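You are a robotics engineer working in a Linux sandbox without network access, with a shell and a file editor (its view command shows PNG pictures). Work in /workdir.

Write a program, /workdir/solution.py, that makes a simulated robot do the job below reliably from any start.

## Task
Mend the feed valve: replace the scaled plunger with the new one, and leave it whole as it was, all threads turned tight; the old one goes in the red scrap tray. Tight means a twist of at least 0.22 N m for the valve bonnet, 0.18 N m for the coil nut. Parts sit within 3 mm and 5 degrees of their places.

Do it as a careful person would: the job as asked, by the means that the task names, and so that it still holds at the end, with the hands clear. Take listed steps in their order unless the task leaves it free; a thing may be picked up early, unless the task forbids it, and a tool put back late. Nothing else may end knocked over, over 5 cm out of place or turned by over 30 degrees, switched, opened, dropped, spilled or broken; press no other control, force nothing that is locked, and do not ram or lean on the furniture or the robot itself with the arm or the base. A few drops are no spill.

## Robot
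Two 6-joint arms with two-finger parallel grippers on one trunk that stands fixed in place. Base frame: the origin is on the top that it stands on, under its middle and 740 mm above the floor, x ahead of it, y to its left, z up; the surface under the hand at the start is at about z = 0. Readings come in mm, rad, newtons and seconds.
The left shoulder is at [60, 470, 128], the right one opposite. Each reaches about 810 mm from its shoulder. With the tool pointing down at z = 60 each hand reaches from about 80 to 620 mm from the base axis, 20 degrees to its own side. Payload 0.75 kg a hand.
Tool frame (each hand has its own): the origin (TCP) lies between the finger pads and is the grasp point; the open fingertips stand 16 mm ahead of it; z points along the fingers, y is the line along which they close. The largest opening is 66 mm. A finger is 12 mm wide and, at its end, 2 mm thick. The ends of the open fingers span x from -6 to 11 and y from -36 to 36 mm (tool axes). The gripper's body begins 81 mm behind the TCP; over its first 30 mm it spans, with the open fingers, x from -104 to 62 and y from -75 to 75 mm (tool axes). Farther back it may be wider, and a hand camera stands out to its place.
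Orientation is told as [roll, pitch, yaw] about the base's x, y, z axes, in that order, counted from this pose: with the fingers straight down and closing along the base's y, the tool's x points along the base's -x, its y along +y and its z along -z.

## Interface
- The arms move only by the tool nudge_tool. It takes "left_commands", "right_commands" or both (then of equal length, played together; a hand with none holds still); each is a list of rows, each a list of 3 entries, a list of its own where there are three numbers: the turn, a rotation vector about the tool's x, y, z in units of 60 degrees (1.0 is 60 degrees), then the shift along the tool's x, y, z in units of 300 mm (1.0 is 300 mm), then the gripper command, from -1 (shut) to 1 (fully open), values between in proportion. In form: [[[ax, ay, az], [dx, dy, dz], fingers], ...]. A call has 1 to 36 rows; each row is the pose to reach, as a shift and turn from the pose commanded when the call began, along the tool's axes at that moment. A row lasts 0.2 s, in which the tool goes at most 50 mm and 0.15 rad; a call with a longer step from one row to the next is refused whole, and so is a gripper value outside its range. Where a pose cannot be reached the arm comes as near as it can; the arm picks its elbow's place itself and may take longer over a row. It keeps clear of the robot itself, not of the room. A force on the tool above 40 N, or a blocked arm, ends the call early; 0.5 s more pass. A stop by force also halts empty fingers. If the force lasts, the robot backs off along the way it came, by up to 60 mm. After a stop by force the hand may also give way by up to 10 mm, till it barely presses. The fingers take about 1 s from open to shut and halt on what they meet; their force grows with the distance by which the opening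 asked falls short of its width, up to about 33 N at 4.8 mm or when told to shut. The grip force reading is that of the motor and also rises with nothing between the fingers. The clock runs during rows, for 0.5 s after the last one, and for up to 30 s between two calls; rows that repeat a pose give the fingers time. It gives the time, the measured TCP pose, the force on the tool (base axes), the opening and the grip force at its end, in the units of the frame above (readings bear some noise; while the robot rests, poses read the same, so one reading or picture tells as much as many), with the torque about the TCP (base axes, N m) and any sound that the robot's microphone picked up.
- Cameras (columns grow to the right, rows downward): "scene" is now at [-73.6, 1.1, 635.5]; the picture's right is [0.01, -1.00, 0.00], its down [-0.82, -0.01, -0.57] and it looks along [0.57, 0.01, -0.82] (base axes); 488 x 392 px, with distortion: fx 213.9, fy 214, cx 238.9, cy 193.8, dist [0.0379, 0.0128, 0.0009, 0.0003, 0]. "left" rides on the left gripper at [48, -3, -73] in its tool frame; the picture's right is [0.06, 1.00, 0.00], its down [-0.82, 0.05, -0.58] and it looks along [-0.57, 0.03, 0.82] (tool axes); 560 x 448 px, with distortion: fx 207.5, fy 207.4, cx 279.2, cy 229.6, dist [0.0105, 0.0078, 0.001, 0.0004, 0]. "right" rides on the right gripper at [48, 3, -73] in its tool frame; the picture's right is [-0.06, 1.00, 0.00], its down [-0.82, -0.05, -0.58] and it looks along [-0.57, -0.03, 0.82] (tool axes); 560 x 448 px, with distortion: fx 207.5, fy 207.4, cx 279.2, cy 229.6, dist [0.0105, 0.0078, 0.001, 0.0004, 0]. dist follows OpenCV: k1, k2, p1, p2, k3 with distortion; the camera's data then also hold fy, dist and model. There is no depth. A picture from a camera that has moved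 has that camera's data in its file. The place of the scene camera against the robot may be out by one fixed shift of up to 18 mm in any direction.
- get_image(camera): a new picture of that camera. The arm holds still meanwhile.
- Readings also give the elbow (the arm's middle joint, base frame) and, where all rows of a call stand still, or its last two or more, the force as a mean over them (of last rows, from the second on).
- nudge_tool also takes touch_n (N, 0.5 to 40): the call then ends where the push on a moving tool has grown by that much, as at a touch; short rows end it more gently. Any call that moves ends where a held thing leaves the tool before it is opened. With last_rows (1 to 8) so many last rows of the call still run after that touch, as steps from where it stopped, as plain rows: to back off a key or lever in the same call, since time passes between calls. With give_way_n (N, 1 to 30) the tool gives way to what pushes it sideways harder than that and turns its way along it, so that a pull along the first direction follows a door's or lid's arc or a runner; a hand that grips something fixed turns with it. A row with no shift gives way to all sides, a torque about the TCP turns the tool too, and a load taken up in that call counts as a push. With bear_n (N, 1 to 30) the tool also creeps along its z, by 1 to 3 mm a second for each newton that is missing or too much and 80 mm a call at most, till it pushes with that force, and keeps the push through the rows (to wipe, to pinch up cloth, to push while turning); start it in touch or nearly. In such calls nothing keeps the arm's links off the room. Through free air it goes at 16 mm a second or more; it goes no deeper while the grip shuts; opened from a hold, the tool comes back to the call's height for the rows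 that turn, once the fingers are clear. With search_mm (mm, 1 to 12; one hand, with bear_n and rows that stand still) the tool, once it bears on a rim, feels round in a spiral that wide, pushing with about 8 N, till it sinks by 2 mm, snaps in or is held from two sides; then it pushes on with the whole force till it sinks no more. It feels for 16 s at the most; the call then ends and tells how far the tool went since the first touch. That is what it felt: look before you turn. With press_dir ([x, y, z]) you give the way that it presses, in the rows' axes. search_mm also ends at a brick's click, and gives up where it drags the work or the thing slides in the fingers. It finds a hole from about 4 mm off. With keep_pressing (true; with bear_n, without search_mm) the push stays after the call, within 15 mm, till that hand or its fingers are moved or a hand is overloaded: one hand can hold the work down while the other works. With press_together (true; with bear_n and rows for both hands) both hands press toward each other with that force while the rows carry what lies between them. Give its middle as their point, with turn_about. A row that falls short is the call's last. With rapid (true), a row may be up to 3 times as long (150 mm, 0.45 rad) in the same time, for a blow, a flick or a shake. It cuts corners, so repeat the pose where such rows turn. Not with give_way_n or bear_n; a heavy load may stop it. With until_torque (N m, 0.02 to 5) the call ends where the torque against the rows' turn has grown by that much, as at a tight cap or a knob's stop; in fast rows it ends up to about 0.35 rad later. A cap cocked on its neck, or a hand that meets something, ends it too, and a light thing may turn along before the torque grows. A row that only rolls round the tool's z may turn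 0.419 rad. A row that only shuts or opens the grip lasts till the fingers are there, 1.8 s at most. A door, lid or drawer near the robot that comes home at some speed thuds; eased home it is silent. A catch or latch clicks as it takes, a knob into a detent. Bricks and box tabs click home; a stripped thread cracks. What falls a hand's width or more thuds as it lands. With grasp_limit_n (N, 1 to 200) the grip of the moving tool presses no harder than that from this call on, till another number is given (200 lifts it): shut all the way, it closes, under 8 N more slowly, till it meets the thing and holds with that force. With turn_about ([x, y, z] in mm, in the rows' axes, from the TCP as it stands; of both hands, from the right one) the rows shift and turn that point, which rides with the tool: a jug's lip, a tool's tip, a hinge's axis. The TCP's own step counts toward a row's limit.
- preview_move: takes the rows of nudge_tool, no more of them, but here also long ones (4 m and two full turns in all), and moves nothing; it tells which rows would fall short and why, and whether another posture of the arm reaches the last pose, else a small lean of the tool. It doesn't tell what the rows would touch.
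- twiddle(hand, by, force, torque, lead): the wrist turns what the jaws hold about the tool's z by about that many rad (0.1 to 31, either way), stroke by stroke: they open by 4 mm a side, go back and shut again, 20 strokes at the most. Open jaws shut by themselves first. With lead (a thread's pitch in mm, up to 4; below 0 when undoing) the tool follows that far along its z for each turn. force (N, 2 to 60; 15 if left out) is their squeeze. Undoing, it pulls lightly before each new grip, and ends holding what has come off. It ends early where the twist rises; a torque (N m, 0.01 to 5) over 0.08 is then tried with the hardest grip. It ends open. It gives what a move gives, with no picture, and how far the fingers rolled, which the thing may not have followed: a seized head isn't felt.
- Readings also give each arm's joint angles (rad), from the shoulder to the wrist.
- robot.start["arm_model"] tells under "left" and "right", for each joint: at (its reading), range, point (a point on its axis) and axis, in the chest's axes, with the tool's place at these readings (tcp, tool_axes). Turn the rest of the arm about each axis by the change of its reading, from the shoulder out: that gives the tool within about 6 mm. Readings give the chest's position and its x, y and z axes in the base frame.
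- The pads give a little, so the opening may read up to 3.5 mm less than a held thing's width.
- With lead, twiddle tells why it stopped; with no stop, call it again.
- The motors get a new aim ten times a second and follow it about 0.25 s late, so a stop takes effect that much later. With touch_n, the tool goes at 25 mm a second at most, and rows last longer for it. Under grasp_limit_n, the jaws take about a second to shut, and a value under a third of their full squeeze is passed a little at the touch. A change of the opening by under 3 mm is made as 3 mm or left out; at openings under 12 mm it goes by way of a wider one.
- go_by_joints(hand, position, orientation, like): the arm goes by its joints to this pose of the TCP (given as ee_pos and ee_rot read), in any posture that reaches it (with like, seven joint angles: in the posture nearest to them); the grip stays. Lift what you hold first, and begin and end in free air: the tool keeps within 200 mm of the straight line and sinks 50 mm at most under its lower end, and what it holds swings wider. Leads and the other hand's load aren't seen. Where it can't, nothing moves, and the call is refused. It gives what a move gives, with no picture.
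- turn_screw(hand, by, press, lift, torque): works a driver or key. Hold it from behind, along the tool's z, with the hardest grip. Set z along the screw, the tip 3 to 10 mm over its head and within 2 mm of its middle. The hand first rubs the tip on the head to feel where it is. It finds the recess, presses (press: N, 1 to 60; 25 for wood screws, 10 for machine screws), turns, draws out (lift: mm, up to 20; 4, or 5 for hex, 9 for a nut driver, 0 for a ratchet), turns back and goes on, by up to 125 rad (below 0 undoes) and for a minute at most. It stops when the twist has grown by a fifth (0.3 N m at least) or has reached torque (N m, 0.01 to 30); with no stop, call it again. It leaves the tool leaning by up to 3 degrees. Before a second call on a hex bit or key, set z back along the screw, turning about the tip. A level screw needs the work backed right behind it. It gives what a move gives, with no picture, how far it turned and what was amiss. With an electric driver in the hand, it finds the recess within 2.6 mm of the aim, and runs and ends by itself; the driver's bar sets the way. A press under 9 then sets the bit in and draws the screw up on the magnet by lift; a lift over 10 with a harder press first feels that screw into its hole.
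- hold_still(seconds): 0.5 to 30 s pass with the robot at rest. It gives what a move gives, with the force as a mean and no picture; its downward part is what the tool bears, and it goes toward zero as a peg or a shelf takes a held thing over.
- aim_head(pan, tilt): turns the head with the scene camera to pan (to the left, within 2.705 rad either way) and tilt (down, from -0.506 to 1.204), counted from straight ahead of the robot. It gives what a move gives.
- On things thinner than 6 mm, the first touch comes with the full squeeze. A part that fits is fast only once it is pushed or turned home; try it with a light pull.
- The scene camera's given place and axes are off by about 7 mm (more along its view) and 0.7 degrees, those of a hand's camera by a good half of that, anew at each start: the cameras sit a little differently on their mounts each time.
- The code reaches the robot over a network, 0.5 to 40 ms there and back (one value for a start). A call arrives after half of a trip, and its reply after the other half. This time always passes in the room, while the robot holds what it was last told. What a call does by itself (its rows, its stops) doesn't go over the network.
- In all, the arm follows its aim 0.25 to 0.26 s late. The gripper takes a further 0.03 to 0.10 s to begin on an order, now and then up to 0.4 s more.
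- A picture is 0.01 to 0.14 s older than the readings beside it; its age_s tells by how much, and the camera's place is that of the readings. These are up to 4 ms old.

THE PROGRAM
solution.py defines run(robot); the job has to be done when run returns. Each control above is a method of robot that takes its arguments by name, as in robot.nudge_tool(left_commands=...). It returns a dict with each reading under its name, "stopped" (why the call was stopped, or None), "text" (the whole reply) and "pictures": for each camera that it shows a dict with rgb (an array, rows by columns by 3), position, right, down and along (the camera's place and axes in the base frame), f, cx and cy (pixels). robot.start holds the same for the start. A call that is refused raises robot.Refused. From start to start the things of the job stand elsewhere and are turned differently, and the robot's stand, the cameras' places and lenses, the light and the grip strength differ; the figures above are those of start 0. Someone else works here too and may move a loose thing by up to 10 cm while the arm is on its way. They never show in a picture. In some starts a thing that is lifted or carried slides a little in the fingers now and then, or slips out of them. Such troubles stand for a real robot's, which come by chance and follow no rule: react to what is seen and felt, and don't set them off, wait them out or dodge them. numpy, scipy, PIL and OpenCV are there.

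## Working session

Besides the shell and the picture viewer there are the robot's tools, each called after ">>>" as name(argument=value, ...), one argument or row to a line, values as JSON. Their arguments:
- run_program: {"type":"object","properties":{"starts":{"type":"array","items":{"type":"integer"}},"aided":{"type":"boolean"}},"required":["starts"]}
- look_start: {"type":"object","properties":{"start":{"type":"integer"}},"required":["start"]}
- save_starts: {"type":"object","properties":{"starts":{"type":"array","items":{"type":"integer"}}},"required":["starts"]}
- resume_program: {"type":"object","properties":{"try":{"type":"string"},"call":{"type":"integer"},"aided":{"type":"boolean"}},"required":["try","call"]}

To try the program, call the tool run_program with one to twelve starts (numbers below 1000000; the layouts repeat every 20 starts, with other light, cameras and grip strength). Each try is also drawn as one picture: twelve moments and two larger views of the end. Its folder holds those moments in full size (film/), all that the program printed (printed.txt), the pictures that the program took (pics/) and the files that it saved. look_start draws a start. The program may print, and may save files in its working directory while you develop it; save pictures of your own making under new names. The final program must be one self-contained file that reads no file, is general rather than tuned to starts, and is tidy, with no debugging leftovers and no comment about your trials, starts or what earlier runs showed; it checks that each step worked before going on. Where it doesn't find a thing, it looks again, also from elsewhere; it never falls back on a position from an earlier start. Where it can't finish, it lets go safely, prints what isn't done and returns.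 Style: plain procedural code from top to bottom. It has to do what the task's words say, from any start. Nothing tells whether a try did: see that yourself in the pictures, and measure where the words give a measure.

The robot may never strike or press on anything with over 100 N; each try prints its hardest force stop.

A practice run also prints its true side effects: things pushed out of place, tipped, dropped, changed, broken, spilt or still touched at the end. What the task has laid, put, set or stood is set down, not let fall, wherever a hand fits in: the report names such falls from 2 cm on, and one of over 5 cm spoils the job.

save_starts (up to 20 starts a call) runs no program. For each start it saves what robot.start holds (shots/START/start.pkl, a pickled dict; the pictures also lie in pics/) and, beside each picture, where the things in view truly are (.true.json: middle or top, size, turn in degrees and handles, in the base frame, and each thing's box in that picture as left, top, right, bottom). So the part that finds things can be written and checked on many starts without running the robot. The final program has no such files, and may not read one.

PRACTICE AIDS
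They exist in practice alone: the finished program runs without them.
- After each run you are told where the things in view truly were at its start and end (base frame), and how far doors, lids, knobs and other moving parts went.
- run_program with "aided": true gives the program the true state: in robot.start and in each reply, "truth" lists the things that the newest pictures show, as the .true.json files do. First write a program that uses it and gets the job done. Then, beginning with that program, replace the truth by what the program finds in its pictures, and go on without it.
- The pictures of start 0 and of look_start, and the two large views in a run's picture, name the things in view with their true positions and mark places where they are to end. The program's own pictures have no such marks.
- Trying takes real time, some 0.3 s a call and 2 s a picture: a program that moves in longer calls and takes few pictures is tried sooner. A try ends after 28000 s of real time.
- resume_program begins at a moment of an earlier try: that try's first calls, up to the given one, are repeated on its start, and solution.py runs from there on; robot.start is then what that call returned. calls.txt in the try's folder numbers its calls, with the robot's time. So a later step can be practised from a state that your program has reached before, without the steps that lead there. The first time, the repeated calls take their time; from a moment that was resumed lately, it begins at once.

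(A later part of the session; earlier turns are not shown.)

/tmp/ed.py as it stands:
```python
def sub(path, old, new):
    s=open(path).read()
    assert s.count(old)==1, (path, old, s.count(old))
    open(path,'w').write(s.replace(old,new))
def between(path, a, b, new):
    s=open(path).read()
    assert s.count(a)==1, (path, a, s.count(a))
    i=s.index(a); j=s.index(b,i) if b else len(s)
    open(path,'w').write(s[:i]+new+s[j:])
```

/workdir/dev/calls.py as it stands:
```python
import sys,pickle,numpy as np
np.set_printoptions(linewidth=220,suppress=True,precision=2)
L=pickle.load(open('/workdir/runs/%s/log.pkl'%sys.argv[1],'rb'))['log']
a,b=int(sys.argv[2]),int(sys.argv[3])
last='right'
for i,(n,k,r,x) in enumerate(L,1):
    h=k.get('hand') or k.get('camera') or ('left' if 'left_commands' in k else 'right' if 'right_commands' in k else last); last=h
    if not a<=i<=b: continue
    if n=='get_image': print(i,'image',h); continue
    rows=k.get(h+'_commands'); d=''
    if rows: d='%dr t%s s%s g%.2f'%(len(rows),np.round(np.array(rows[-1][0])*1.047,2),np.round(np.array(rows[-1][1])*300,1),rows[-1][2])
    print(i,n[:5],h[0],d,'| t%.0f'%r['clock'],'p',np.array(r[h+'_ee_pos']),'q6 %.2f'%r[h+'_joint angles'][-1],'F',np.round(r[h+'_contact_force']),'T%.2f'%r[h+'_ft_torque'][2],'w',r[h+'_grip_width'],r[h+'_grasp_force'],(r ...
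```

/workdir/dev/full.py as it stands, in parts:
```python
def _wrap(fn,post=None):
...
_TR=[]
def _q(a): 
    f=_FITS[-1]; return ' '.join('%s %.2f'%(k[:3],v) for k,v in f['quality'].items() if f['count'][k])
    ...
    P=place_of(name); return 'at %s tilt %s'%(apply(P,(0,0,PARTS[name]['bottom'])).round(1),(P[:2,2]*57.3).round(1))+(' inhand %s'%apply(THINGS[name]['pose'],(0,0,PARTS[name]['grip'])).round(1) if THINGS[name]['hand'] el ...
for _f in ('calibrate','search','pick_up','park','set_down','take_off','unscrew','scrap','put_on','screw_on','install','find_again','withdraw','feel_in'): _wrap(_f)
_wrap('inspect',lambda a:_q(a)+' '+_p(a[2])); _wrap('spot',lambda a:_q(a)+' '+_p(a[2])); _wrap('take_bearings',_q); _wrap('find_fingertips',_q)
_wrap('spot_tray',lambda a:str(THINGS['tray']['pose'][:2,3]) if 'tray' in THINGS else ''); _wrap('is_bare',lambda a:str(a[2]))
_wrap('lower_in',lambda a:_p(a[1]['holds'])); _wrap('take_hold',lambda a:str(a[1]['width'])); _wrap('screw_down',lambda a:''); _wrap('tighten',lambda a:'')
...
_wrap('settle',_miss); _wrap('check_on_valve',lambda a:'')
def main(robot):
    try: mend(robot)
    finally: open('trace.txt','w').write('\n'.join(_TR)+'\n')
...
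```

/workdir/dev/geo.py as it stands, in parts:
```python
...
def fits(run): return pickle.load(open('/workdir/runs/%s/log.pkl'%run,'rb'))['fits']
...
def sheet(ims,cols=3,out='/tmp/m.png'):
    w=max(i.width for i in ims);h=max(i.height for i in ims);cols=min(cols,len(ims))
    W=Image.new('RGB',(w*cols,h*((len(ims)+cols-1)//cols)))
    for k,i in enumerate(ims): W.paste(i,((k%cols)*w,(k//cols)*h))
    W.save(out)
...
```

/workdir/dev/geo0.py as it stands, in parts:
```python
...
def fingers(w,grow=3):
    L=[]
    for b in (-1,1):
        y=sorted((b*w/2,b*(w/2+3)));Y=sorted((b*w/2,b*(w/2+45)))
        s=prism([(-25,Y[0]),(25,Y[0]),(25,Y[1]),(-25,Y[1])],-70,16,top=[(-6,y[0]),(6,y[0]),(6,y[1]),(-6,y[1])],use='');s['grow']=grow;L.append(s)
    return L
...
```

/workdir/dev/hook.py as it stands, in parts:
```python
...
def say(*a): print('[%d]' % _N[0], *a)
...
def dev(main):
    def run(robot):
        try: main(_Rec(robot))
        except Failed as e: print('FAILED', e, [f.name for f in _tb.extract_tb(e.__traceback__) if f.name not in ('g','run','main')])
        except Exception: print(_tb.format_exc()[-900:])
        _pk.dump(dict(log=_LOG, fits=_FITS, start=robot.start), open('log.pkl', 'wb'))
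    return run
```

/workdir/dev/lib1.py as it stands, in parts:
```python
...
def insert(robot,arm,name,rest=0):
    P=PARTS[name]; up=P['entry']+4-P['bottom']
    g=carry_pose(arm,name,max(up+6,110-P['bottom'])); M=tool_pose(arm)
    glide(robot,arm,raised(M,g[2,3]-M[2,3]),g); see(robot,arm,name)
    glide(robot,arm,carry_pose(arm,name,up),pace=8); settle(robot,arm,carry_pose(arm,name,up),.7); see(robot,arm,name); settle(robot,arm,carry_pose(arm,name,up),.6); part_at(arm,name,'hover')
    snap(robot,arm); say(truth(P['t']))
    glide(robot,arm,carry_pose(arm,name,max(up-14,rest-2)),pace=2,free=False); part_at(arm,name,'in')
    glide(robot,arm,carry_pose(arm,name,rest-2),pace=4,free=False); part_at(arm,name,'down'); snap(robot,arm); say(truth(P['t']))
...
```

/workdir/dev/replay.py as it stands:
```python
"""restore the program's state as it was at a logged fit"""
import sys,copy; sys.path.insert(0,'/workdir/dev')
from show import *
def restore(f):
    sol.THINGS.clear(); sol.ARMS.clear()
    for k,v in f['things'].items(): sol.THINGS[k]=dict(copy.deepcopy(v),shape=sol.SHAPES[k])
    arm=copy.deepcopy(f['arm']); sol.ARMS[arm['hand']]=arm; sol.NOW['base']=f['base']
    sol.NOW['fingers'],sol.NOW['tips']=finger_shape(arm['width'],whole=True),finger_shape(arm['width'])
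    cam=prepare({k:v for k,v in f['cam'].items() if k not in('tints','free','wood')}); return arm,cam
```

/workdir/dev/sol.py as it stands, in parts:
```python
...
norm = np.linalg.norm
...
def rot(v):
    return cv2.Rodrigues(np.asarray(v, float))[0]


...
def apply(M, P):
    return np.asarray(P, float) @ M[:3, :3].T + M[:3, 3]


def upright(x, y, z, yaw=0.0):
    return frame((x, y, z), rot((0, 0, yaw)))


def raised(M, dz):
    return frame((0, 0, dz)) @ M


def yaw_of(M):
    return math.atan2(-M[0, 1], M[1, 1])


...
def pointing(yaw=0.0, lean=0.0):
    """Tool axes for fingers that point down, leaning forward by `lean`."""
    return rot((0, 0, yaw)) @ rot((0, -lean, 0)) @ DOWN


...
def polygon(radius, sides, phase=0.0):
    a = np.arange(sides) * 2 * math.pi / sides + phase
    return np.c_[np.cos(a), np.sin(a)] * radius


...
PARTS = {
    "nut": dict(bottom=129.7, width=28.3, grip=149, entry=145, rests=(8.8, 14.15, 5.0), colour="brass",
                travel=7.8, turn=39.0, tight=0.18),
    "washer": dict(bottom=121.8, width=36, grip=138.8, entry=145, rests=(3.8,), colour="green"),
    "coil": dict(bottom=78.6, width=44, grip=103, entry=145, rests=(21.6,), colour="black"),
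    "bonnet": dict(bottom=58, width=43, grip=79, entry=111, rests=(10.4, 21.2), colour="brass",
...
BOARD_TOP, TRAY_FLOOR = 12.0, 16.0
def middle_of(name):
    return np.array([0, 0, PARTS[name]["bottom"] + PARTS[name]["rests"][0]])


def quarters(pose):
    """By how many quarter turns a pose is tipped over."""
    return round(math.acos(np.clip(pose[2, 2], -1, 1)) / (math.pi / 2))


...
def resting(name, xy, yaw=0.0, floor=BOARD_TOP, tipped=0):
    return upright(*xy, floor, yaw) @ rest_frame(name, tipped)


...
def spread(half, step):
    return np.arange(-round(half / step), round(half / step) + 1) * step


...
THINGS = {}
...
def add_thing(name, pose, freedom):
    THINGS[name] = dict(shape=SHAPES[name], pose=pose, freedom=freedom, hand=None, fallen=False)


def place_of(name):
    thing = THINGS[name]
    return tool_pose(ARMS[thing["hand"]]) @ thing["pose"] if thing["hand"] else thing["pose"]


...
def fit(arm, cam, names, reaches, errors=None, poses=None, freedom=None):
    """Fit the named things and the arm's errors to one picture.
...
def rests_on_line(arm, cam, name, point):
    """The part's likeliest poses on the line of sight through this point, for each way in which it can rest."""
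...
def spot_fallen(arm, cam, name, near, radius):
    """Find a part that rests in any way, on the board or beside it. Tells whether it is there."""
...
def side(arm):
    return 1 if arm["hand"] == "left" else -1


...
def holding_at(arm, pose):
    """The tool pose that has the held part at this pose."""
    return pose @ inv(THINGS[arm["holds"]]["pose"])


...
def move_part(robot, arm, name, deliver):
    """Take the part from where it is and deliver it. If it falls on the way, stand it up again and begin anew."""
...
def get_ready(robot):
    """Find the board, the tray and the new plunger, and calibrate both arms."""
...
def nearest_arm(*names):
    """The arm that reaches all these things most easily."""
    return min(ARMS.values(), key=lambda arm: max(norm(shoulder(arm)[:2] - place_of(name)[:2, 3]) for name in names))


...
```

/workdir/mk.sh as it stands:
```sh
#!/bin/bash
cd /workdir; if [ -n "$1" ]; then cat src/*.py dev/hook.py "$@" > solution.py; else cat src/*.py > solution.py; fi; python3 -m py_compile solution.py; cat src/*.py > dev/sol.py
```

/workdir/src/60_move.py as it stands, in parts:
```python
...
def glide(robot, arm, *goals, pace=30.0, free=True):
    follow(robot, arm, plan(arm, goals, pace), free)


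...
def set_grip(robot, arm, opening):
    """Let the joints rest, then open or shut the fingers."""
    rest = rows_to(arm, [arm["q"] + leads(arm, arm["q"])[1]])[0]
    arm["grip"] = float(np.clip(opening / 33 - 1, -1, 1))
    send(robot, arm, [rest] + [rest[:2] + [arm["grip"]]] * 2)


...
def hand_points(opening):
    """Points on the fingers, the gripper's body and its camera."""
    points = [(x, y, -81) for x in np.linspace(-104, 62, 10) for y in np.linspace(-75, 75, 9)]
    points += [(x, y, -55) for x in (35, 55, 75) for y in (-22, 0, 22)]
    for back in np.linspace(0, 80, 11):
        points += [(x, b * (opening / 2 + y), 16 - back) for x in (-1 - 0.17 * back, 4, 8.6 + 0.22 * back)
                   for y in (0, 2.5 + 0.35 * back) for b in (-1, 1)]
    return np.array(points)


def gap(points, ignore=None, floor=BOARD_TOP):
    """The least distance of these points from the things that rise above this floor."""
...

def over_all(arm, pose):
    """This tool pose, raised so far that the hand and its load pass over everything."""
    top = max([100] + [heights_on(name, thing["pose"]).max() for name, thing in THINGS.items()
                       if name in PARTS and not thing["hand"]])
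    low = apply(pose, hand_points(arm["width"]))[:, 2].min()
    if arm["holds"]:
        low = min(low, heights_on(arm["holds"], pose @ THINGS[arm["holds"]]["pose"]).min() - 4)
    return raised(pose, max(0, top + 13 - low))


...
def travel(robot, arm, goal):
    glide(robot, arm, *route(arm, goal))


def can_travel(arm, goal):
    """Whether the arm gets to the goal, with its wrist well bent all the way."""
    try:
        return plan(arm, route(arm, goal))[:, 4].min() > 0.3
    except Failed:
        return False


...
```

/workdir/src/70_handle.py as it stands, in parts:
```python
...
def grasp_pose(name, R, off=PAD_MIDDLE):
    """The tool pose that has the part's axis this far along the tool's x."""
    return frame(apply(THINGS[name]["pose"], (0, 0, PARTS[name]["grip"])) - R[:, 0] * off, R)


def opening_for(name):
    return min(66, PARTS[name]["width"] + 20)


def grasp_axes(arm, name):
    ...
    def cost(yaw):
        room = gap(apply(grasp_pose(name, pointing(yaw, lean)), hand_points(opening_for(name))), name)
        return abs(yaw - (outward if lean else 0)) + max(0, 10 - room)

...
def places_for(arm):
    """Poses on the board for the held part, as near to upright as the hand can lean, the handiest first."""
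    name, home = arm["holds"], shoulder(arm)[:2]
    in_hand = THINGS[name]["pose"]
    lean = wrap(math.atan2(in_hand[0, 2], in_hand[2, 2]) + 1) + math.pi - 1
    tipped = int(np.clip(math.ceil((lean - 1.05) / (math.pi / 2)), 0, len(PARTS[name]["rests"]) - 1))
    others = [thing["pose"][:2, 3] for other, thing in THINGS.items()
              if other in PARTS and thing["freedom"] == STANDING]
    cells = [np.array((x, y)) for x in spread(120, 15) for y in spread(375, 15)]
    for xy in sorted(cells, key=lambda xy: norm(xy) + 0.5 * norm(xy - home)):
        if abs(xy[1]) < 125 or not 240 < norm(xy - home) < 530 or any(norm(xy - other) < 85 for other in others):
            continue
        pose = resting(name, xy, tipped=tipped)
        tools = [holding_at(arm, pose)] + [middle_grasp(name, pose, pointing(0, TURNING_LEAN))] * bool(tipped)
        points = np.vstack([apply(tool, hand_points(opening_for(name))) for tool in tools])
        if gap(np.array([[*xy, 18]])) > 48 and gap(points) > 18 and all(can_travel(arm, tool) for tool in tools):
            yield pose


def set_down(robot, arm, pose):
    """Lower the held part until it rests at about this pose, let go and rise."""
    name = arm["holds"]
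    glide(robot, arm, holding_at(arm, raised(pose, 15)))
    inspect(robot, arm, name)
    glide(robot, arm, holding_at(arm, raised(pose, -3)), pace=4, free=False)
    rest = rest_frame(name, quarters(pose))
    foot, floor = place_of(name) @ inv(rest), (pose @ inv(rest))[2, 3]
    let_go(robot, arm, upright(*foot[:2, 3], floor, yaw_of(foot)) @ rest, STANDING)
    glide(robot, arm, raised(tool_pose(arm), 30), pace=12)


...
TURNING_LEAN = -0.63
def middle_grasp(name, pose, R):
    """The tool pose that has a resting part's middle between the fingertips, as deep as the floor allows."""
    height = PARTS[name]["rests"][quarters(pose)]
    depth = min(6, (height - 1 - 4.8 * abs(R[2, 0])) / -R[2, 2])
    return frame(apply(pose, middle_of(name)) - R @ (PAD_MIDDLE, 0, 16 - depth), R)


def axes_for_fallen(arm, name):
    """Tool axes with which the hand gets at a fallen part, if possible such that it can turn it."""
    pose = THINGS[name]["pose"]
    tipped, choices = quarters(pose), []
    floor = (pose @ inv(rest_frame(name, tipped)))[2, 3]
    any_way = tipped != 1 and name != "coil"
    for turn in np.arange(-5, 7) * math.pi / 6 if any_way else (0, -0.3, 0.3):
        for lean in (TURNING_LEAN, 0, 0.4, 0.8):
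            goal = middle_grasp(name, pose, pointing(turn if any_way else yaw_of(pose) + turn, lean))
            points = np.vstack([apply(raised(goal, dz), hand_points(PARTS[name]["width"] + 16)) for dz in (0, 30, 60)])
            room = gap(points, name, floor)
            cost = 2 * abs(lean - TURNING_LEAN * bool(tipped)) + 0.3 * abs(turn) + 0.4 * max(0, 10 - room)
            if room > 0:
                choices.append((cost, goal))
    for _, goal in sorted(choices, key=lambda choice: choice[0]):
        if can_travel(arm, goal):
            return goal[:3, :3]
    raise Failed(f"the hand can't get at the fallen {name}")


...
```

```bash
cd /workdir && cat > dev/t_fallen.py <<'E'
import sys,time,glob; sys.path.insert(0,'/workdir/dev')
from replay import *
def test(run,ns=None,names=('nut',)):
    F=fits(run); done=set()
    for f in F:
        name=list(f['quality'])[-1]
        if name not in names or f['n'] in done: continue
        t=f['things'][name]
        if t['freedom']!=sol.STANDING or (ns and f['n'] not in ns): continue
        done.add(f['n'])
        arm,cam=restore(f); ref=f['poses'][name]; arm['errors']=f['errors']
        for th in sol.THINGS.values(): th.setdefault('fallen',False)
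        if 'tray' not in sol.THINGS: sol.add_thing('tray',upright(50,210,0),sol.STANDING)
        m=apply(ref,middle_of(name)); sol.THINGS[name]['pose']=ref
        t0=time.time(); best={}
        for g in sol.rests_on_line(arm,cam,name,m+(3,-2,0)):
            r=sol.fit(arm,cam,[name],(2,1.5,1,1),poses={name:g}); k=quarters(g)
            v=((r['quality'][name]-0.4)*np.sqrt(r['count'][name]),r['quality'][name],r['count'][name])
            best[k]=max(best.get(k,(-9,)),v)
        t1=time.time()
        ok=sol.spot_fallen(arm,cam,name,m[:2],300); P=sol.THINGS[name]['pose']
        print(run,f['n'],name,'d%.0f'%norm(f['view'][name][:3,3]+f['view'][name][:3,:3]@middle_of(name)),' | '.join('%d: %.1f q%.2f n%d'%(k,*v) for k,v in best.items()),'->',ok,quarters(P),(apply(P,middle_of(name))-m).round(1),'%.1fs %.1fs'%(t1-t0,time.time()-t1))
if __name__=='__main__':
    for r in sys.argv[2:]: test(r,names=sys.argv[1].split(','))
E
python3 dev/t_fallen.py nut 029_start5 034_start5 034_start9 034_start16 034_start17 034_start19 034_start20 034_start21 034_start22 034_start23 2>&1 | cut -c1-170
```

```text
029_start5 97 nut d240 0: 0.0 q0.40 n42 | 1: 1.0 q0.53 n60 | 2: 3.2 q0.80 n64 -> True 2 [-0.3 -0.5 -3.9] 0.6s 1.3s
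029_start5 100 nut d151 0: 2.3 q0.67 n70 | 1: -0.1 q0.38 n78 | 2: 3.4 q0.73 n109 -> True 2 [ 0.9 -0.4 -3.8] 0.9s 1.3s
029_start5 102 nut d98 0: 1.6 q0.59 n70 | 1: 0.3 q0.43 n100 | 2: 5.0 q0.88 n109 -> True 2 [ 1.1 -0.1 -3.8] 0.7s 0.8s
029_start5 112 nut d230 0: 1.2 q0.55 n60 | 1: 0.1 q0.42 n86 | 2: 3.1 q0.74 n84 -> True 2 [-1.1 -0.4 -6.3] 0.6s 0.8s
029_start5 115 nut d147 0: 1.9 q0.63 n70 | 1: -0.5 q0.35 n78 | 2: 3.2 q0.70 n109 -> True 2 [ 0.7 -0.4 -3.8] 0.6s 0.8s
029_start5 117 nut d97 0: 1.2 q0.54 n70 | 1: 0.4 q0.45 n70 | 2: 4.8 q0.86 n109 -> True 2 [ 1.1 -0.4 -3.8] 0.6s 0.8s
029_start5 119 nut d149 0: 0.8 q0.50 n70 | 1: -0.3 q0.36 n74 | 2: 3.6 q0.74 n109 -> True 2 [ 0.2 -0.  -3.8] 0.6s 0.8s
029_start5 121 nut d231 0: 0.8 q0.50 n60 | 1: 0.2 q0.42 n86 | 2: 2.9 q0.72 n84 -> True 2 [-0.5  0.4 -3.9] 0.6s 0.8s
029_start5 123 nut d149 0: 1.4 q0.57 n70 | 1: -0.3 q0.37 n101 | 2: 3.2 q0.70 n109 -> True 2 [-1.6  0.2 -3.8] 0.6s 0.8s
029_start5 125 nut d234 0: 1.4 q0.58 n60 | 1: -0.4 q0.36 n72 | 2: 3.4 q0.77 n84 -> True 2 [-0.4  0.6 -6.8] 0.6s 0.8s
029_start5 127 nut d147 0: 1.2 q0.54 n70 | 1: -0.4 q0.36 n78 | 2: 3.6 q0.75 n108 -> True 2 [ 0.1  0.  -3.8] 0.6s 0.8s
029_start5 129 nut d97 0: 1.0 q0.52 n70 | 1: 0.6 q0.47 n70 | 2: 4.9 q0.87 n109 -> True 2 [ 1.1 -0.2 -3.9] 0.6s 0.8s
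029_start5 557 nut d149 0: 2.7 q0.72 n70 | 1: -0.2 q0.38 n102 | 2: 4.8 q0.86 n109 -> True 2 [ 0.7 -0.2 -3.9] 0.6s 0.8s
029_start5 559 nut d99 0: 0.7 q0.49 n70 | 1: 0.6 q0.46 n100 | 2: 5.1 q0.89 n109 -> True 2 [ 1.1  0.2 -3.9] 0.6s 0.8s
029_start5 561 nut d147 0: 2.4 q0.68 n70 | 1: 0.3 q0.43 n101 | 2: 4.8 q0.86 n109 -> True 2 [ 0.8  0.  -3.9] 0.6s 0.8s
029_start5 563 nut d98 0: 1.1 q0.54 n70 | 1: 0.7 q0.47 n102 | 2: 5.0 q0.88 n109 -> True 2 [ 1.  -0.1 -3.9] 0.6s 0.8s
034_start5 409 nut d148 0: 4.7 q0.96 n70 | 1: -0.1 q0.38 n74 | 2: 0.0 q0.40 n109 -> True 0 [-0. -0. -0.] 0.6s 0.8s
034_start5 411 nut d96 0: 4.7 q0.97 n70 | 1: 0.4 q0.44 n100 | 2: -1.1 q0.29 n109 -> True 0 [ 0. -0. -0.] 0.6s 0.8s
034_start9 375 nut d145 0: 4.8 q0.97 n70 | 1: -0.5 q0.36 n101 | 2: 0.1 q0.41 n109 -> True 0 [ 0.  -0.  -0.1] 0.6s 0.8s
034_start9 377 nut d92 0: 4.7 q0.96 n70 | 1: -0.3 q0.37 n100 | 2: -0.6 q0.34 n109 -> True 0 [ 0.1 -0.  -0. ] 0.6s 1.0s
034_start16 385 nut d143 0: 4.9 q0.99 n70 | 1: -0.2 q0.38 n101 | 2: 0.3 q0.43 n108 -> True 0 [-0.1  0.1 -0. ] 0.7s 0.8s
034_start16 387 nut d92 0: 4.9 q0.99 n70 | 1: -0.1 q0.39 n100 | 2: -0.5 q0.35 n109 -> True 0 [ 0.  -0.  -0.1] 0.6s 0.8s
034_start17 370 nut d144 0: 4.9 q0.98 n70 | 1: -0.3 q0.36 n76 | 2: -0.1 q0.39 n109 -> True 0 [-0.   0.  -0.1] 0.6s 0.8s
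034_start17 372 nut d93 0: 4.4 q0.93 n70 | 1: -0.1 q0.39 n100 | 2: -0.4 q0.37 n109 -> True 0 [ 0.1 -0.  -0. ] 0.6s 0.8s
034_start19 382 nut d142 0: 4.0 q0.88 n70 | 1: -0.7 q0.33 n101 | 2: -0.2 q0.38 n109 -> True 0 [-0.  -0.1 -0. ] 0.6s 0.8s
034_start19 384 nut d93 0: 4.4 q0.92 n70 | 1: -0.0 q0.40 n70 | 2: -0.7 q0.33 n109 -> True 0 [ 0.1 -0.2 -0.1] 0.6s 0.9s
034_start20 402 nut d148 0: 5.0 q1.00 n70 | 1: -0.2 q0.38 n101 | 2: 1.0 q0.50 n108 -> True 0 [-0.  -0.1 -0. ] 0.6s 0.8s
034_start20 404 nut d96 0: 4.5 q0.94 n70 | 1: 0.2 q0.42 n100 | 2: -0.8 q0.32 n108 -> True 0 [ 0.   0.  -0.1] 0.6s 0.8s
034_start21 403 nut d145 0: 4.4 q0.92 n70 | 1: -1.0 q0.29 n79 | 2: 0.2 q0.42 n108 -> True 0 [-0.  -0.1 -0.1] 0.8s 1.3s
034_start21 405 nut d92 0: 4.1 q0.90 n70 | 1: -1.2 q0.26 n70 | 2: -1.1 q0.29 n109 -> True 0 [ 0. -0. -0.] 1.0s 1.5s
034_start22 381 nut d145 0: 4.4 q0.93 n70 | 1: -0.8 q0.31 n76 | 2: 0.5 q0.45 n109 -> True 0 [-0.   0.1 -0.1] 0.6s 0.9s
034_start22 383 nut d94 0: 3.9 q0.86 n70 | 1: -0.4 q0.36 n101 | 2: -1.2 q0.29 n109 -> True 0 [ 0.1 -0.1 -0. ] 1.2s 1.6s
034_start23 354 nut d147 0: 4.4 q0.92 n70 | 1: -0.7 q0.32 n76 | 2: -0.2 q0.38 n108 -> True 0 [-0.1 -0.1 -0. ] 1.1s 1.6s
034_start23 356 nut d96 0: 4.2 q0.90 n70 | 1: -0.4 q0.35 n70 | 2: -0.6 q0.34 n109 -> True 0 [ 0.1 -0.1 -0. ] 1.2s 0.8s
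```

```bash
cd /workdir && python3 - <<'E'
s=open('dev/full.py').read()
i=s.index('def main(robot):')
t=s[:i]
t=t.replace("'withdraw','feel_in')","'withdraw','feel_in','retrieve','pick_up_fallen')")
t=t.replace("_wrap('spot_tray'","_wrap('make_out',lambda a:_q(a)+' k%d yaw %.0f mid %s'%(quarters(THINGS[a[2]]['pose']),57.3*yaw_of(THINGS[a[2]]['pose']),apply(THINGS[a[2]]['pose'],middle_of(a[2])).round(1))+' ax %s'%THINGS[a[2]]['pose'][:3,2])\n_wrap('spot_tray'")
t+='''_af=axes_for_fallen
def axes_for_fallen(arm,name):
    R=_af(arm,name); y=yaw_of(R); z=rot((0,0,-y))@R[:,2]; _TR.append('[%d] axes yaw %.2f lean %.2f'%(_N[0],y,math.atan2(z[0],-z[2]))); return R
def traced(job):
    def main(robot):
        try: job(robot)
        finally: open('trace.txt','w').write('\\n'.join(_TR)+'\\n')
    return dev(main)
'''
open('dev/trace.py','w').write(t)
open('dev/full.py','w').write('run=traced(mend)\n')
s=open('mk.sh').read().replace('dev/hook.py "$@"','dev/hook.py dev/trace.py "$@"'); open('mk.sh','w').write(s)
E
cat > dev/drops.py <<'E'
def drop(robot,arm,name,rng,mode):
    s=side(arm)
    def at(xy,h): return holding_at(arm,resting(name,xy,0.0,BOARD_TOP+h))
    top=over_all(arm,at((0,0),0)); a=np.array([-60,135*s])+rng.uniform(-40,40,2)*(1,0.5)
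    if mode=='valve':
        p=a*rng.uniform(0.03,0.3); travel(robot,arm,over_all(arm,at(p,0))); goal=None
    elif mode=='move':
        travel(robot,arm,over_all(arm,at(a*rng.uniform(0,0.3),0))); goal=over_all(arm,at(a,0))
    elif mode=='tilt':
        g=at(a*(0.3,1.5),rng.uniform(60,100)); g[:3,:3]=pointing(rng.uniform(-0.5,0.5),0.9); travel(robot,arm,g); goal=None
    else:
        travel(robot,arm,at(a,rng.uniform(40,150))); goal=None
    say('DROP',mode,apply(place_of(name),middle_of(name)).round(0)); _TR.append('[%d] DROP %s'%(_N[0],mode))
    try:
        if goal is None: set_grip(robot,arm,PARTS[name]['width']+12)
        else:
            arm['grip']=(PARTS[name]['width']+12)/33-1; glide(robot,arm,goal)
    except Lost: THINGS[name]['fallen']=True
def drops(name,modes):
    def job(robot):
        get_ready(robot); arm=nearest_arm('body')
        rng=np.random.default_rng(int(robot.start['right_ee_pos'][0]*10))
        if name=='new plunger': arm=nearest_arm('body',name)
        else:
            for other in ('nut','washer','coil','bonnet'):
                if other==name: break
                move_part(robot,arm,other,park)
        keep=lambda robot,arm: None
        move_part(robot,arm,name,keep)
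        for mode in modes:
            drop(robot,arm,name,rng,mode); n=len(_TR)
            move_part(robot,arm,name,keep)
            say('  back;',[l[l.index(' k'):l.index(' ax')] for l in _TR[n:] if 'make_out' in l and 'True' in l][::3], 'q %.2f'%_FITS[-1]['quality'][name])
    return traced(job)
E
echo "run=drops('nut',['tilt','high','tilt','move','high','move','valve'])" > /tmp/j.py; ./mk.sh dev/drops.py /tmp/j.py
```

```text
(no output)
```

>>> run_program(
  starts=[5],
)

```text
start 5: the program ran to its end; ended at 305 s after 187 calls; force stops 0; side effects: none; picture: runs/035_start5/film.png
truly, at the start (base frame, mm): new plunger middle [287.0, -272.0, 38.0], turned -36.0 degrees; valve coil middle [360.0, -20.0, 101.0], turned -90.0 degrees; coil washer middle [355.0, -20.0, 126.0], turned -90.0 degrees; valve bonnet middle [355.0, -20.0, 102.0], turned -90.0 degrees; coil nut middle [355.0, -20.0, 137.0], turned -90.0 degrees; red scrap tray top [405.0, 190.0, 16.0], turned -180.0 degrees; feed valve body middle [355.0, -20.0, 43.0], turned -90.0 degrees; valve kit board middle [355.0, -20.0, 14.0], turned -90.0 degrees; red scrap tray middle [405.0, 190.0, 26.0], turned -90.0 degrees; valve leaflet middle [644.0, 198.0, 133.0], turned -91.0 degrees; red plug middle [224.0, 438.0, 7.0], turned -90.0 degrees
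truly, at the end (base frame, mm): new plunger middle [287.0, -272.0, 38.0], turned -36.0 degrees; valve coil middle [359.0, -20.0, 101.0], turned -90.0 degrees; coil washer middle [355.0, -20.0, 126.0], turned -90.0 degrees; valve bonnet middle [355.0, -20.0, 102.0], turned -90.0 degrees; coil nut middle [261.0, -161.0, 19.0], turned 110.0 degrees; red scrap tray top [405.0, 190.0, 16.0], turned -180.0 degrees; feed valve body middle [355.0, -20.0, 43.0], turned -90.0 degrees; valve kit board middle [355.0, -20.0, 14.0], turned -90.0 degrees; red plug middle [224.0, 438.0, 7.0], turned -90.0 degrees; red plug middle [224.0, 462.0, 7.0], turned -90.0 degrees; red scrap tray middle [405.0, 190.0, 26.0], turned -90.0 degrees; yellow plug middle [224.0, 485.0, 7.0], turned -90.0 degrees; red lead middle [381.0, 451.0, 3.0]; yellow plug middle [224.0, 509.0, 7.0], turned -90.0 degrees; green plug middle [224.0, 532.0, 7.0], turned -90.0 degrees; yellow lead middle [381.0, 498.0, 3.0]
[110] DROP tilt [ -14. -191.   85.]
[156]   back; [' k2 yaw -5 mid [ 113.5 -272.2   16.9]', ' k1 yaw -2 mid [ -61.5 -359.2   26.1]'] q 0.96
[157] DROP high [ -26. -115.   88.]
[185]   back; [' k0 yaw -1 mid [ -25.5 -115.2   20.7]'] q 0.98
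  [186] STOPPED stopped in row 6 (right hand): the held thing left the tool; the commanded pose is now the measured one
FAILED the nut has slipped out ['job', 'drop', 'travel', 'glide', 'follow', 'command', '<genexpr>', 'send']
```

```bash
cd /workdir && sed -n '/DROP tilt/,/DROP high/p' runs/035_start5/trace.txt | cut -c1-190; python3 dev/calls.py 035_start5 116 146 | cut -c1-170
```

```text
[110] DROP tilt
[111] > find_again r nut
[112] > retrieve r nut
[112] > search r nut
[114] take_bearings r = True boa 0.83 bod 0.86 bon 0.47 coi 0.98 was 1.00
[116] take_bearings r = True boa 0.90 bod 0.85 coi 0.98 was 1.00
[116] make_out r nut = True boa 0.90 bod 0.86 coi 0.98 was 1.00 nut 0.89 k2 yaw -5 mid [ 113.5 -272.2   16.9] ax [-0.  0. -1.]
[116] > pick_up_fallen r nut
[117] axes yaw -0.52 lean -0.63
[119] make_out r nut = True boa 1.00 nut 0.82 k2 yaw -6 mid [ 113.3 -271.6   17. ] ax [ 0. -0. -1.]
[121] make_out r nut = True boa 1.00 nut 0.72 k2 yaw -6 mid [ 113.3 -271.8   17. ] ax [ 0. -0. -1.]
[121] settle r = None [-0.3  0.6 -0.3]
[123] inspect r+nut nut = True boa 1.00 nut 0.76 at [ 112.8 -273.3   25.8] tilt [-0.1 -0.2] inhand [-1.6 -0.2 23.2]
[123] take_hold r nut = True 26.7
[123] > park r+nut
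[125] is_bare r+nut = True [ -60. -360.]
[125] > set_down r+nut
[127] inspect r+nut nut = True boa 1.00 nut 0.89 at [ -67.3 -360.2   40.4] tilt [57.3 -0.7] inhand [-2.6 -0.2 24.3]
[131] > find_again r nut
[132] > retrieve r nut
[132] > search r nut
[134] take_bearings r = True boa 0.93 bod 0.93
[134] make_out r nut = True boa 0.93 nut 0.72 k1 yaw -2 mid [ -61.5 -359.2   26.1] ax [ 1.   -0.04 -0.  ]
[134] > pick_up_fallen r nut
[135] axes yaw -0.04 lean -0.63
[137] make_out r nut = True boa 1.00 nut 0.81 k1 yaw 2 mid [ -61.1 -358.7   26.1] ax [ 1.    0.03 -0.  ]
[139] make_out r nut = True boa 1.00 nut 0.64 k1 yaw 2 mid [ -60.9 -358.4   26.1] ax [ 1.    0.04 -0.  ]
[139] settle r = None [ 0.6  0.1 -0.1]
[141] inspect r+nut nut = True boa 1.00 nut 0.72 at [ -68.9 -358.8   26. ] tilt [57.3  1.7] inhand [-5.5  0.   2.7]
[141] take_hold r nut = True 26.4
[141] > park r+nut
[143] is_bare r+nut = True [ -90. -135.]
[143] > set_down r+nut
[145] inspect r+nut nut = True boa 0.56 bod 0.81 nut 0.78 at [ -89.7 -133.6   25.3] tilt [0.2 0.5] inhand [-5.4  0.   2.8]
[149] > pick_up r nut
[152] spot r nut = True boa 0.95 nut 0.97 at [ -90.3 -134.5   12. ] tilt [-0. -0.]
[154] inspect r nut = True boa 1.00 nut 0.97 at [ -90. -134.   12.] tilt [-0. -0.]
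[154] settle r = None [ 0.5  0.2 -0. ]
[156] inspect r+nut nut = True boa 1.00 nut 0.96 at [ -90.2 -135.1   11.8] tilt [0.  0.2] inhand [ 2.9 -0.1  0.1]
[156] take_hold r nut = True 26.4
[157] DROP high
116 image right
117 nudge r 3r t[-0.01 -0.    0.  ] s[-0.9 -3.5 -4.7] g0.34 | t186 p [ 412.2 -152.   181.4] q6 0.76 F [-4. -3. -2.] T-0.01 w 44.6 0.0 
118 nudge r 17r t[-0.11  0.64  0.5 ] s[ -61.5 -146.6  119.5] g0.34 | t191 p [ 479.9 -300.5   76.6] q6 0.77 F [2. 0. 4.] T-0.05 w 44.6 0.0 
119 image right
120 nudge r 11r t[ 0.01  0.   -0.01] s[-25.3   5.3  49.3] g0.34 | t194 p [ 476.2 -299.    22.2] q6 0.71 F [ 2. -1.  5.] T0.01 w 44.7 0.4 
121 image right
122 nudge r 3r t[-0.01 -0.01  0.  ] s[ 0.4 -0.3 -8.5] g-1.00 | t197 p [ 475.7 -299.9   22.1] q6 0.71 F [-1. -1.  0.] T0.04 w 26.7 33.4 
123 image right
124 nudge r 28r t[-0.16 -1.54 -0.56] s[ 196.4 -164.9  -64. ] g-1.00 | t205 p [ 289.4 -372.9  194.3] q6 1.45 F [5. 2. 1.] T0.06 w 26.7 33.2 
125 image right
126 nudge r 8r t[-0.02  0.03 -0.01] s[119.7   4.7  75.3] g-1.00 | t207 p [ 286.1 -367.    55.4] q6 2.52 F [2. 1. 3.] T0.04 w 26.7 33.3 
127 image right
128 nudge r 8r t[-0.02  0.01 -0.01] s[18.2  4.   7.9] g-1.00 | t210 p [ 283.7 -364.1   38.6] q6 2.75 F [-2. -1.  6.] T-0.04 w 26.4 32.8 
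129 go_by r  | t210 p [ 283.3 -364.2   38.8] q6 2.74 F [ 0.  1. -4.] T-0.02 w 26.4 33.4 
130 nudge r 3r t[-0.  0.  0.] s[ 0.  -0.  -0.4] g0.28 | t212 p [ 282.9 -364.5   39.1] q6 2.73 F [ 1.  3. -4.] T-0.11 w 42.4 0.0 
131 nudge r 6r t[ 0.   -0.02  0.01] s[-31.3   1.3 -18.3] g0.28 | t213 p [ 284.1 -365.5   72.4] q6 2.35 F [-1.  1. -4.] T-0.07 w 42.4 0.1 
132 nudge r 3r t[-0.    0.01 -0.  ] s[ 1.8 -1.6 -0.6] g0.46 | t214 p [ 284.3 -364.6   73.6] q6 2.35 F [-1.  3. -4.] T-0.04 w 48.4 0.1 
133 nudge r 20r t[0.09 0.94 0.02] s[-106.2   -8.7  -39.7] g0.46 | t219 p [ 308.4 -373.2  180.5] q6 0.42 F [-5. -1. -2.] T-0.10 w 48.4 0.1 
134 image right
135 nudge r 3r t[ 0. -0. -0.] s[ 2.7 -0.1 -0.3] g0.34 | t221 p [ 308.5 -373.1  180.8] q6 0.42 F [ 1. -0. -1.] T0.00 w 44.5 0.0 
136 nudge r 16r t[0.01 0.66 0.02] s[ 11.4  -8.6 100.3] g0.34 | t225 p [ 302.7 -385.4   86.2] q6 0.27 F [2. 1. 2.] T-0.08 w 44.5 0.1 
137 image right
138 nudge r 11r t[ 0.05  0.   -0.08] s[-30.8   7.3  45.4] g0.34 | t229 p [ 302.2 -382.9   30.4] q6 0.20 F [ 1. -1.  4.] T-0.08 w 44.5 0.0 
139 image right
140 nudge r 3r t[-0.01 -0.01  0.01] s[-0.6 -0.6 -3.9] g-1.00 | t232 p [ 302.2 -383.3   29.9] q6 0.20 F [ 2.  2. -0.] T0.00 w 26.4 33.2 
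141 image right
142 nudge r 27r t[-0.09 -1.61  0.06] s[ 128.7  234.5 -129.7] g-1.00 | t239 p [ 257.5 -145.5  192.6] q6 1.89 F [ 0. -6. -2.] T0.08 w 26.4 32.7 
143 image right
144 nudge r 8r t[-0.    0.02 -0.02] s[126.5  -7.5  81.9] g-1.00 | t241 p [ 257.  -140.1   46.4] q6 2.37 F [0. 1. 3.] T-0.10 w 26.4 33.0 
145 image right
146 nudge r 7r t[-0.01  0.   -0.  ] s[16.9  3.   6.6] g-1.00 | t244 p [ 256.8 -140.3   33.3] q6 2.45 F [-3. -4. 13.] T-0.08 w 26.4 32.8 
```

```bash
cd /workdir && python3 - <<'E'
import sys; sys.path.insert(0,'dev')
from geo import *
F=fits('035_start5'); ims=[]; seen=set()
for f in F:
    if 111<=f['n']<=147 and f['n'] not in seen:
        seen.add(f['n']); im=Image.fromarray(f['cam']['rgb']).rotate(180).resize((420,336)); ImageDraw.Draw(im).text((3,3),str(f['n']),fill=(255,255,0)); ims.append(im)
sheet(ims,4)
E
```

```text
(no output)
```

View /tmp/m.png

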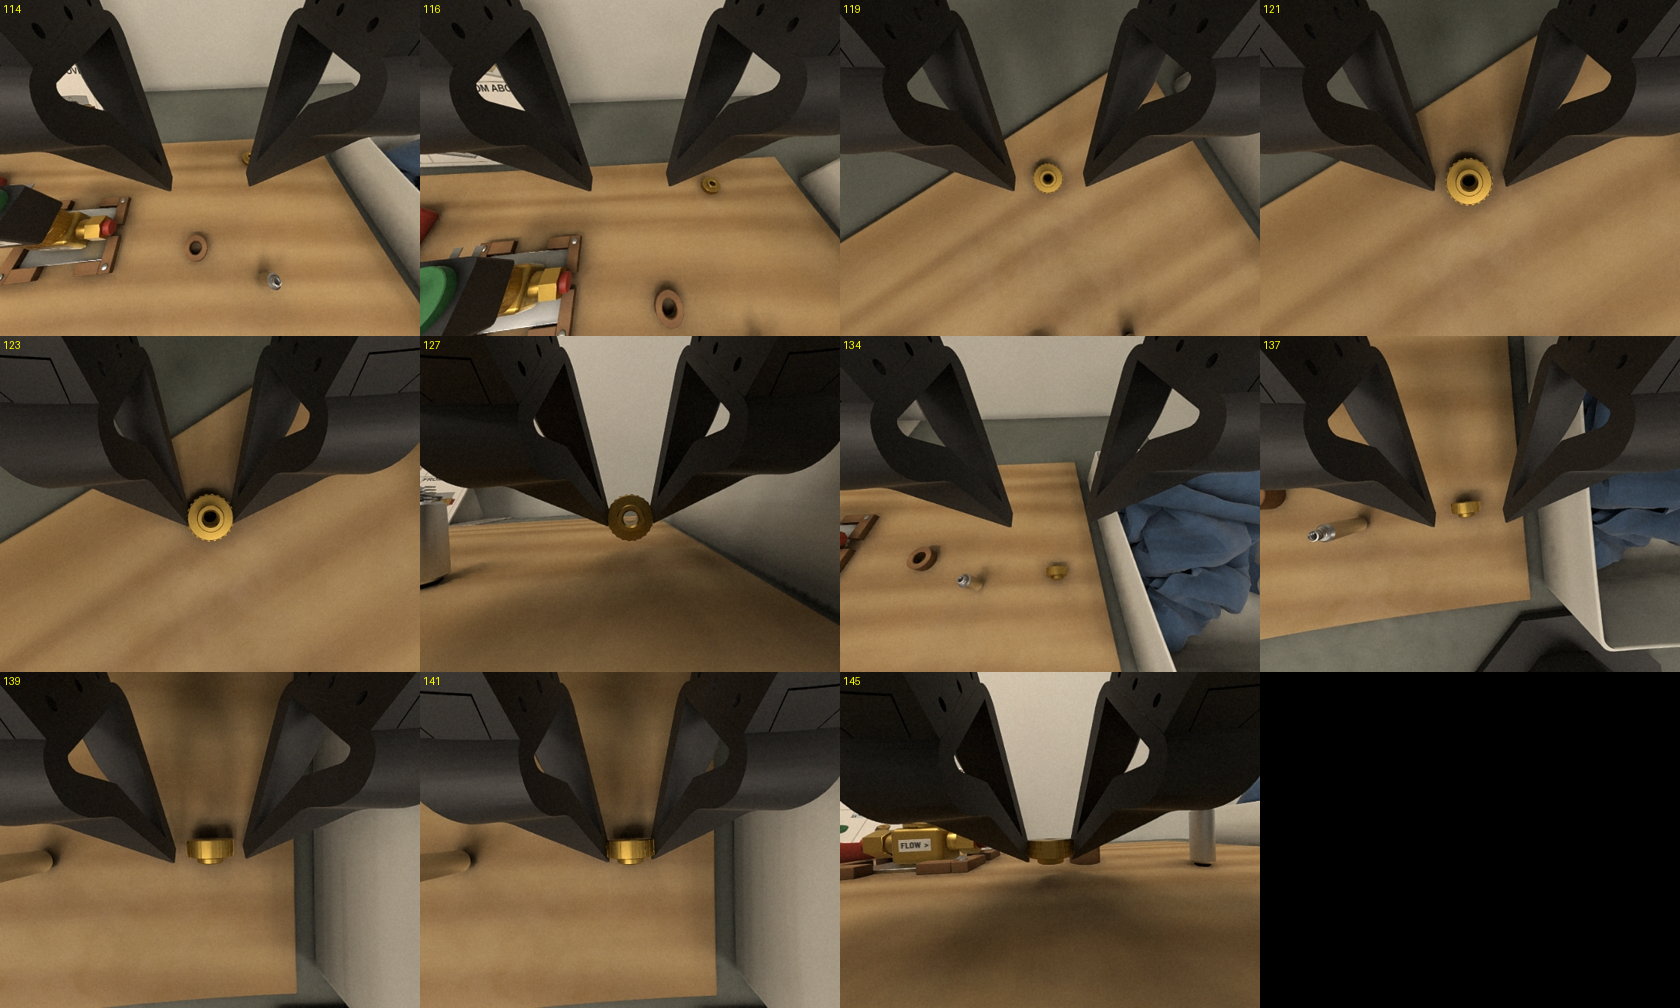

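```bash
cd /workdir && python3 - <<'E'
import sys; sys.path.insert(0,'/tmp')
from ed import *
p='src/70_handle.py'
between(p,'''    cells = [np.array((x, y)) for x in spread(120, 15)''','def set_down','''    yaws = np.array([0, -1, 1, -2, 2, -3, 3]) * math.pi / 4 if lean > 0.6 else [0.0]
    cells = [np.array((x, y)) for x in spread(120, 15) for y in spread(330, 15)]
    for xy in sorted(cells, key=lambda xy: norm(xy) + 0.5 * norm(xy - home)):
        crowded = abs(xy[1]) < 125 or any(norm(xy - other) < 85 for other in others)
        if crowded or not 240 < norm(xy - home) < 530 or gap(np.array([[*xy, 18]])) < 48:
            continue
        for yaw in yaws:
            pose = resting(name, xy, yaw, tipped=tipped)
            tools = [holding_at(arm, pose)] + [middle_grasp(name, pose, pointing(yaw, TURNING_LEAN))] * bool(tipped)
            if all(room_at(tool, opening_for(name)) > 15 for tool in tools) and all(can_travel(arm, t) for t in tools):
                yield pose


''')
sub(p,'''        room = gap(apply(grasp_pose(name, pointing(yaw, lean)), hand_points(opening_for(name))), name)
''','''        room = room_at(grasp_pose(name, pointing(yaw, lean)), opening_for(name), name)
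''')
sub(p,'''            points = np.vstack([apply(raised(goal, dz), hand_points(PARTS[name]["width"] + 16)) for dz in (0, 30, 60)])
            room = gap(points, name, floor)
''','''            room = min(room_at(raised(goal, dz), PARTS[name]["width"] + 16, name, floor) for dz in (0, 30, 60))
''')
p='src/60_move.py'
sub(p,'''    """Points on the fingers, the gripper's body and its camera."""
    points = [(x, y, -81) for x in np.linspace(-104, 62, 10) for y in np.linspace(-75, 75, 9)]
''','''    """Points on the gripper's body, the wrist, the camera and the fingers."""
    points = [(x, y, z) for x in np.linspace(-104, 62, 10) for y in np.linspace(-75, 75, 9) for z in (-81, -111)]
    points += [(x, y, z) for x, y in polygon(45, 10) for z in (-140, -170, -200)]
''')
sub(p,'''def over_all(''','''def room_at(pose, opening, ignore=None, floor=BOARD_TOP):
    """How clear the hand is at this pose of the things, and of whatever may stand beyond the board."""
    points = apply(pose, hand_points(opening))
    beyond = max(points[:, 0].max() - 250, abs(points[:, 1]).max() - 425)
    return min(gap(points, ignore, floor), -beyond)


def over_all(''')
s=open('dev/drops.py').read()
s=s.replace('''def drop(robot,arm,name,rng,mode):
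''','''def drop(robot,arm,name,rng,mode):
    try: drop1(robot,arm,name,rng,mode)
    except Lost: THINGS[name]['fallen']=True
def drop1(robot,arm,name,rng,mode):
''')
open('dev/drops.py','w').write(s)
E
echo "run=drops('nut',['tilt','move','high','move','tilt','move','valve','valve'])" > /tmp/j.py; ./mk.sh dev/drops.py /tmp/j.py
```

```text
(no output)
```

>>> run_program(
  starts=[5,18,4],
)

```text
start 5: the program ran to its end; ended at 205 s after 119 calls; force stops 0; side effects: none; picture: runs/036_start5/film.png
truly, at the start (base frame, mm): new plunger middle [287.0, -272.0, 38.0], turned -36.0 degrees; valve coil middle [360.0, -20.0, 101.0], turned -90.0 degrees; coil washer middle [355.0, -20.0, 126.0], turned -90.0 degrees; valve bonnet middle [355.0, -20.0, 102.0], turned -90.0 degrees; coil nut middle [355.0, -20.0, 137.0], turned -90.0 degrees; red scrap tray top [405.0, 190.0, 16.0], turned -180.0 degrees; feed valve body middle [355.0, -20.0, 43.0], turned -90.0 degrees; valve kit board middle [355.0, -20.0, 14.0], turned -90.0 degrees; red scrap tray middle [405.0, 190.0, 26.0], turned -90.0 degrees; valve leaflet middle [644.0, 198.0, 133.0], turned -91.0 degrees; red plug middle [224.0, 438.0, 7.0], turned -90.0 degrees
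truly, at the end (base frame, mm): new plunger middle [287.0, -272.0, 38.0], turned -36.0 degrees; valve coil middle [359.0, -20.0, 101.0], turned -90.0 degrees; coil washer middle [354.0, -20.0, 126.0], turned -90.0 degrees; valve bonnet middle [355.0, -20.0, 102.0], turned -90.0 degrees; coil nut middle [702.0, -265.0, 14.0], turned 61.0 degrees; red scrap tray top [405.0, 190.0, 16.0], turned -180.0 degrees; blue work t-shirt middle [358.0, -558.0, 48.0], its own corners (two of the hem, then the upper outer ends) [[349.0, -465.0, 9.0], [377.0, -568.0, 6.0], [228.0, -477.0, 16.0], [417.0, -489.0, 5.0]], the middle of its top edge [326.0, -667.0, 9.0], 12% lying open; white laundry tote middle [335.0, -566.0, 38.0], turned -180.0 degrees; red plug middle [224.0, 438.0, 7.0], turned -90.0 degrees; red plug middle [224.0, 462.0, 7.0], turned -90.0 degrees; red scrap tray middle [405.0, 190.0, 26.0], turned -90.0 degrees; yellow plug middle [224.0, 485.0, 7.0], turned -90.0 degrees; red lead middle [381.0, 451.0, 3.0]; yellow plug middle [224.0, 509.0, 7.0], turned -90.0 degrees; green plug middle [224.0, 532.0, 7.0], turned -90.0 degrees; yellow lead middle [381.0, 498.0, 3.0]
[95] DROP tilt [ -13. -192.   83.]
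FAILED the nut was not found ['job', 'move_part', 'find_again', 'retrieve']

start 18: the program ran to its end; ended at 42 s after 14 calls; force stops 0; side effects: none; picture: runs/036_start18/film.png
truly, at the start (base frame, mm): new plunger middle [326.0, -185.0, 38.0], turned -114.0 degrees; valve coil middle [359.0, 80.0, 101.0], turned -90.0 degrees; coil washer middle [355.0, 80.0, 126.0], turned -90.0 degrees; valve bonnet middle [355.0, 80.0, 102.0], turned -90.0 degrees; coil nut middle [355.0, 80.0, 137.0], turned -90.0 degrees; red scrap tray top [405.0, 290.0, 16.0], turned -180.0 degrees; feed valve body middle [355.0, 80.0, 43.0], turned -90.0 degrees; red scrap tray middle [405.0, 290.0, 26.0], turned -90.0 degrees; valve kit board middle [355.0, 80.0, 14.0], turned -90.0 degrees; valve leaflet middle [637.0, 295.0, 133.0], turned -90.0 degrees; red plug middle [224.0, 538.0, 7.0], turned -90.0 degrees
truly, at the end (base frame, mm): new plunger middle [326.0, -185.0, 38.0], turned -114.0 degrees; valve coil middle [359.0, 80.0, 101.0], turned -90.0 degrees; coil washer middle [355.0, 80.0, 126.0], turned -90.0 degrees; valve bonnet middle [355.0, 80.0, 102.0], turned -90.0 degrees; coil nut middle [355.0, 80.0, 137.0], turned -90.0 degrees; red scrap tray top [405.0, 290.0, 16.0], turned -180.0 degrees; feed valve body middle [355.0, 80.0, 43.0], turned -90.0 degrees; valve kit board middle [355.0, 80.0, 14.0], turned -90.0 degrees; red scrap tray middle [405.0, 290.0, 26.0], turned -90.0 degrees; red plug middle [224.0, 538.0, 7.0], turned -90.0 degrees; red plug middle [224.0, 562.0, 7.0], turned -90.0 degrees; yellow plug middle [224.0, 585.0, 7.0], turned -90.0 degrees; red lead middle [381.0, 551.0, 3.0]; yellow plug middle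 [224.0, 609.0, 7.0], turned -90.0 degrees; valve leaflet middle [637.0, 295.0, 133.0], turned -90.0 degrees; yellow lead middle [381.0, 598.0, 3.0]
FAILED the right hand's camera could not make out the valve ['job', 'get_ready', 'calibrate']

start 4: the program ran to its end; ended at 171 s after 100 calls; force stops 0; side effects: feed nut on the floor; picture: runs/036_start4/film.png
truly, at the start (base frame, mm): new plunger middle [265.0, -200.0, 38.0], turned -66.0 degrees; valve coil middle [360.0, 30.0, 101.0], turned -90.0 degrees; coil washer middle [355.0, 30.0, 126.0], turned -90.0 degrees; valve bonnet middle [355.0, 30.0, 102.0], turned -90.0 degrees; coil nut middle [355.0, 30.0, 137.0], turned -90.0 degrees; red scrap tray top [405.0, 240.0, 16.0], turned -180.0 degrees; feed valve body middle [355.0, 30.0, 43.0], turned -90.0 degrees; red scrap tray middle [405.0, 240.0, 26.0], turned -90.0 degrees; valve kit board middle [355.0, 30.0, 14.0], turned -90.0 degrees; valve leaflet middle [647.0, 264.0, 133.0], turned -90.0 degrees; red plug middle [224.0, 488.0, 7.0], turned -90.0 degrees; red lead middle [381.0, 500.0, 3.0]; red plug middle [224.0, 512.0, 7.0], turned -90.0 degrees
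truly, at the end (base frame, mm): new plunger middle [265.0, -200.0, 38.0], turned -66.0 degrees; valve coil middle [359.0, 30.0, 101.0], turned -90.0 degrees; coil washer middle [355.0, 30.0, 126.0], turned -90.0 degrees; valve bonnet middle [355.0, 30.0, 102.0], turned -90.0 degrees; red scrap tray top [408.0, 240.0, 16.0], turned 179.0 degrees; red scrap tray middle [408.0, 240.0, 26.0], turned -91.0 degrees; feed valve body middle [355.0, 30.0, 43.0], turned -90.0 degrees; valve kit board middle [355.0, 30.0, 14.0], turned -90.0 degrees; valve leaflet middle [647.0, 264.0, 133.0], turned -90.0 degrees; red lead middle [381.0, 500.0, 3.0]; blue work t-shirt middle [358.0, -508.0, 48.0], its own corners (two of the hem, then the upper outer ends) [[349.0, -415.0, 9.0], [377.0, -519.0, 6.0], [228.0, -428.0, 16.0], [417.0, -439.0, 5.0]], the middle of its top edge [325.0, -617.0, 9.0], 12% lying open; red plug middle [224.0, 488.0, 7.0], turned -90.0 degrees; white laundry tote middle [335.0, -516.0, 38.0], turned -180.0 degrees; red plug middle [224.0, 512.0, 7.0], turned -90.0 degrees; yellow lead middle [381.0, 548.0, 3.0]; yellow plug middle [224.0, 535.0, 7.0], turned -90.0 degrees
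[95] DROP tilt [ -5. 224. 119.]
  [97] heard: thud, thud
FAILED the hand can't get at the fallen nut ['job', 'move_part', 'find_again', 'retrieve', 'pick_up_fallen', 'axes_for_fallen', 'axes_for_fallen']
```

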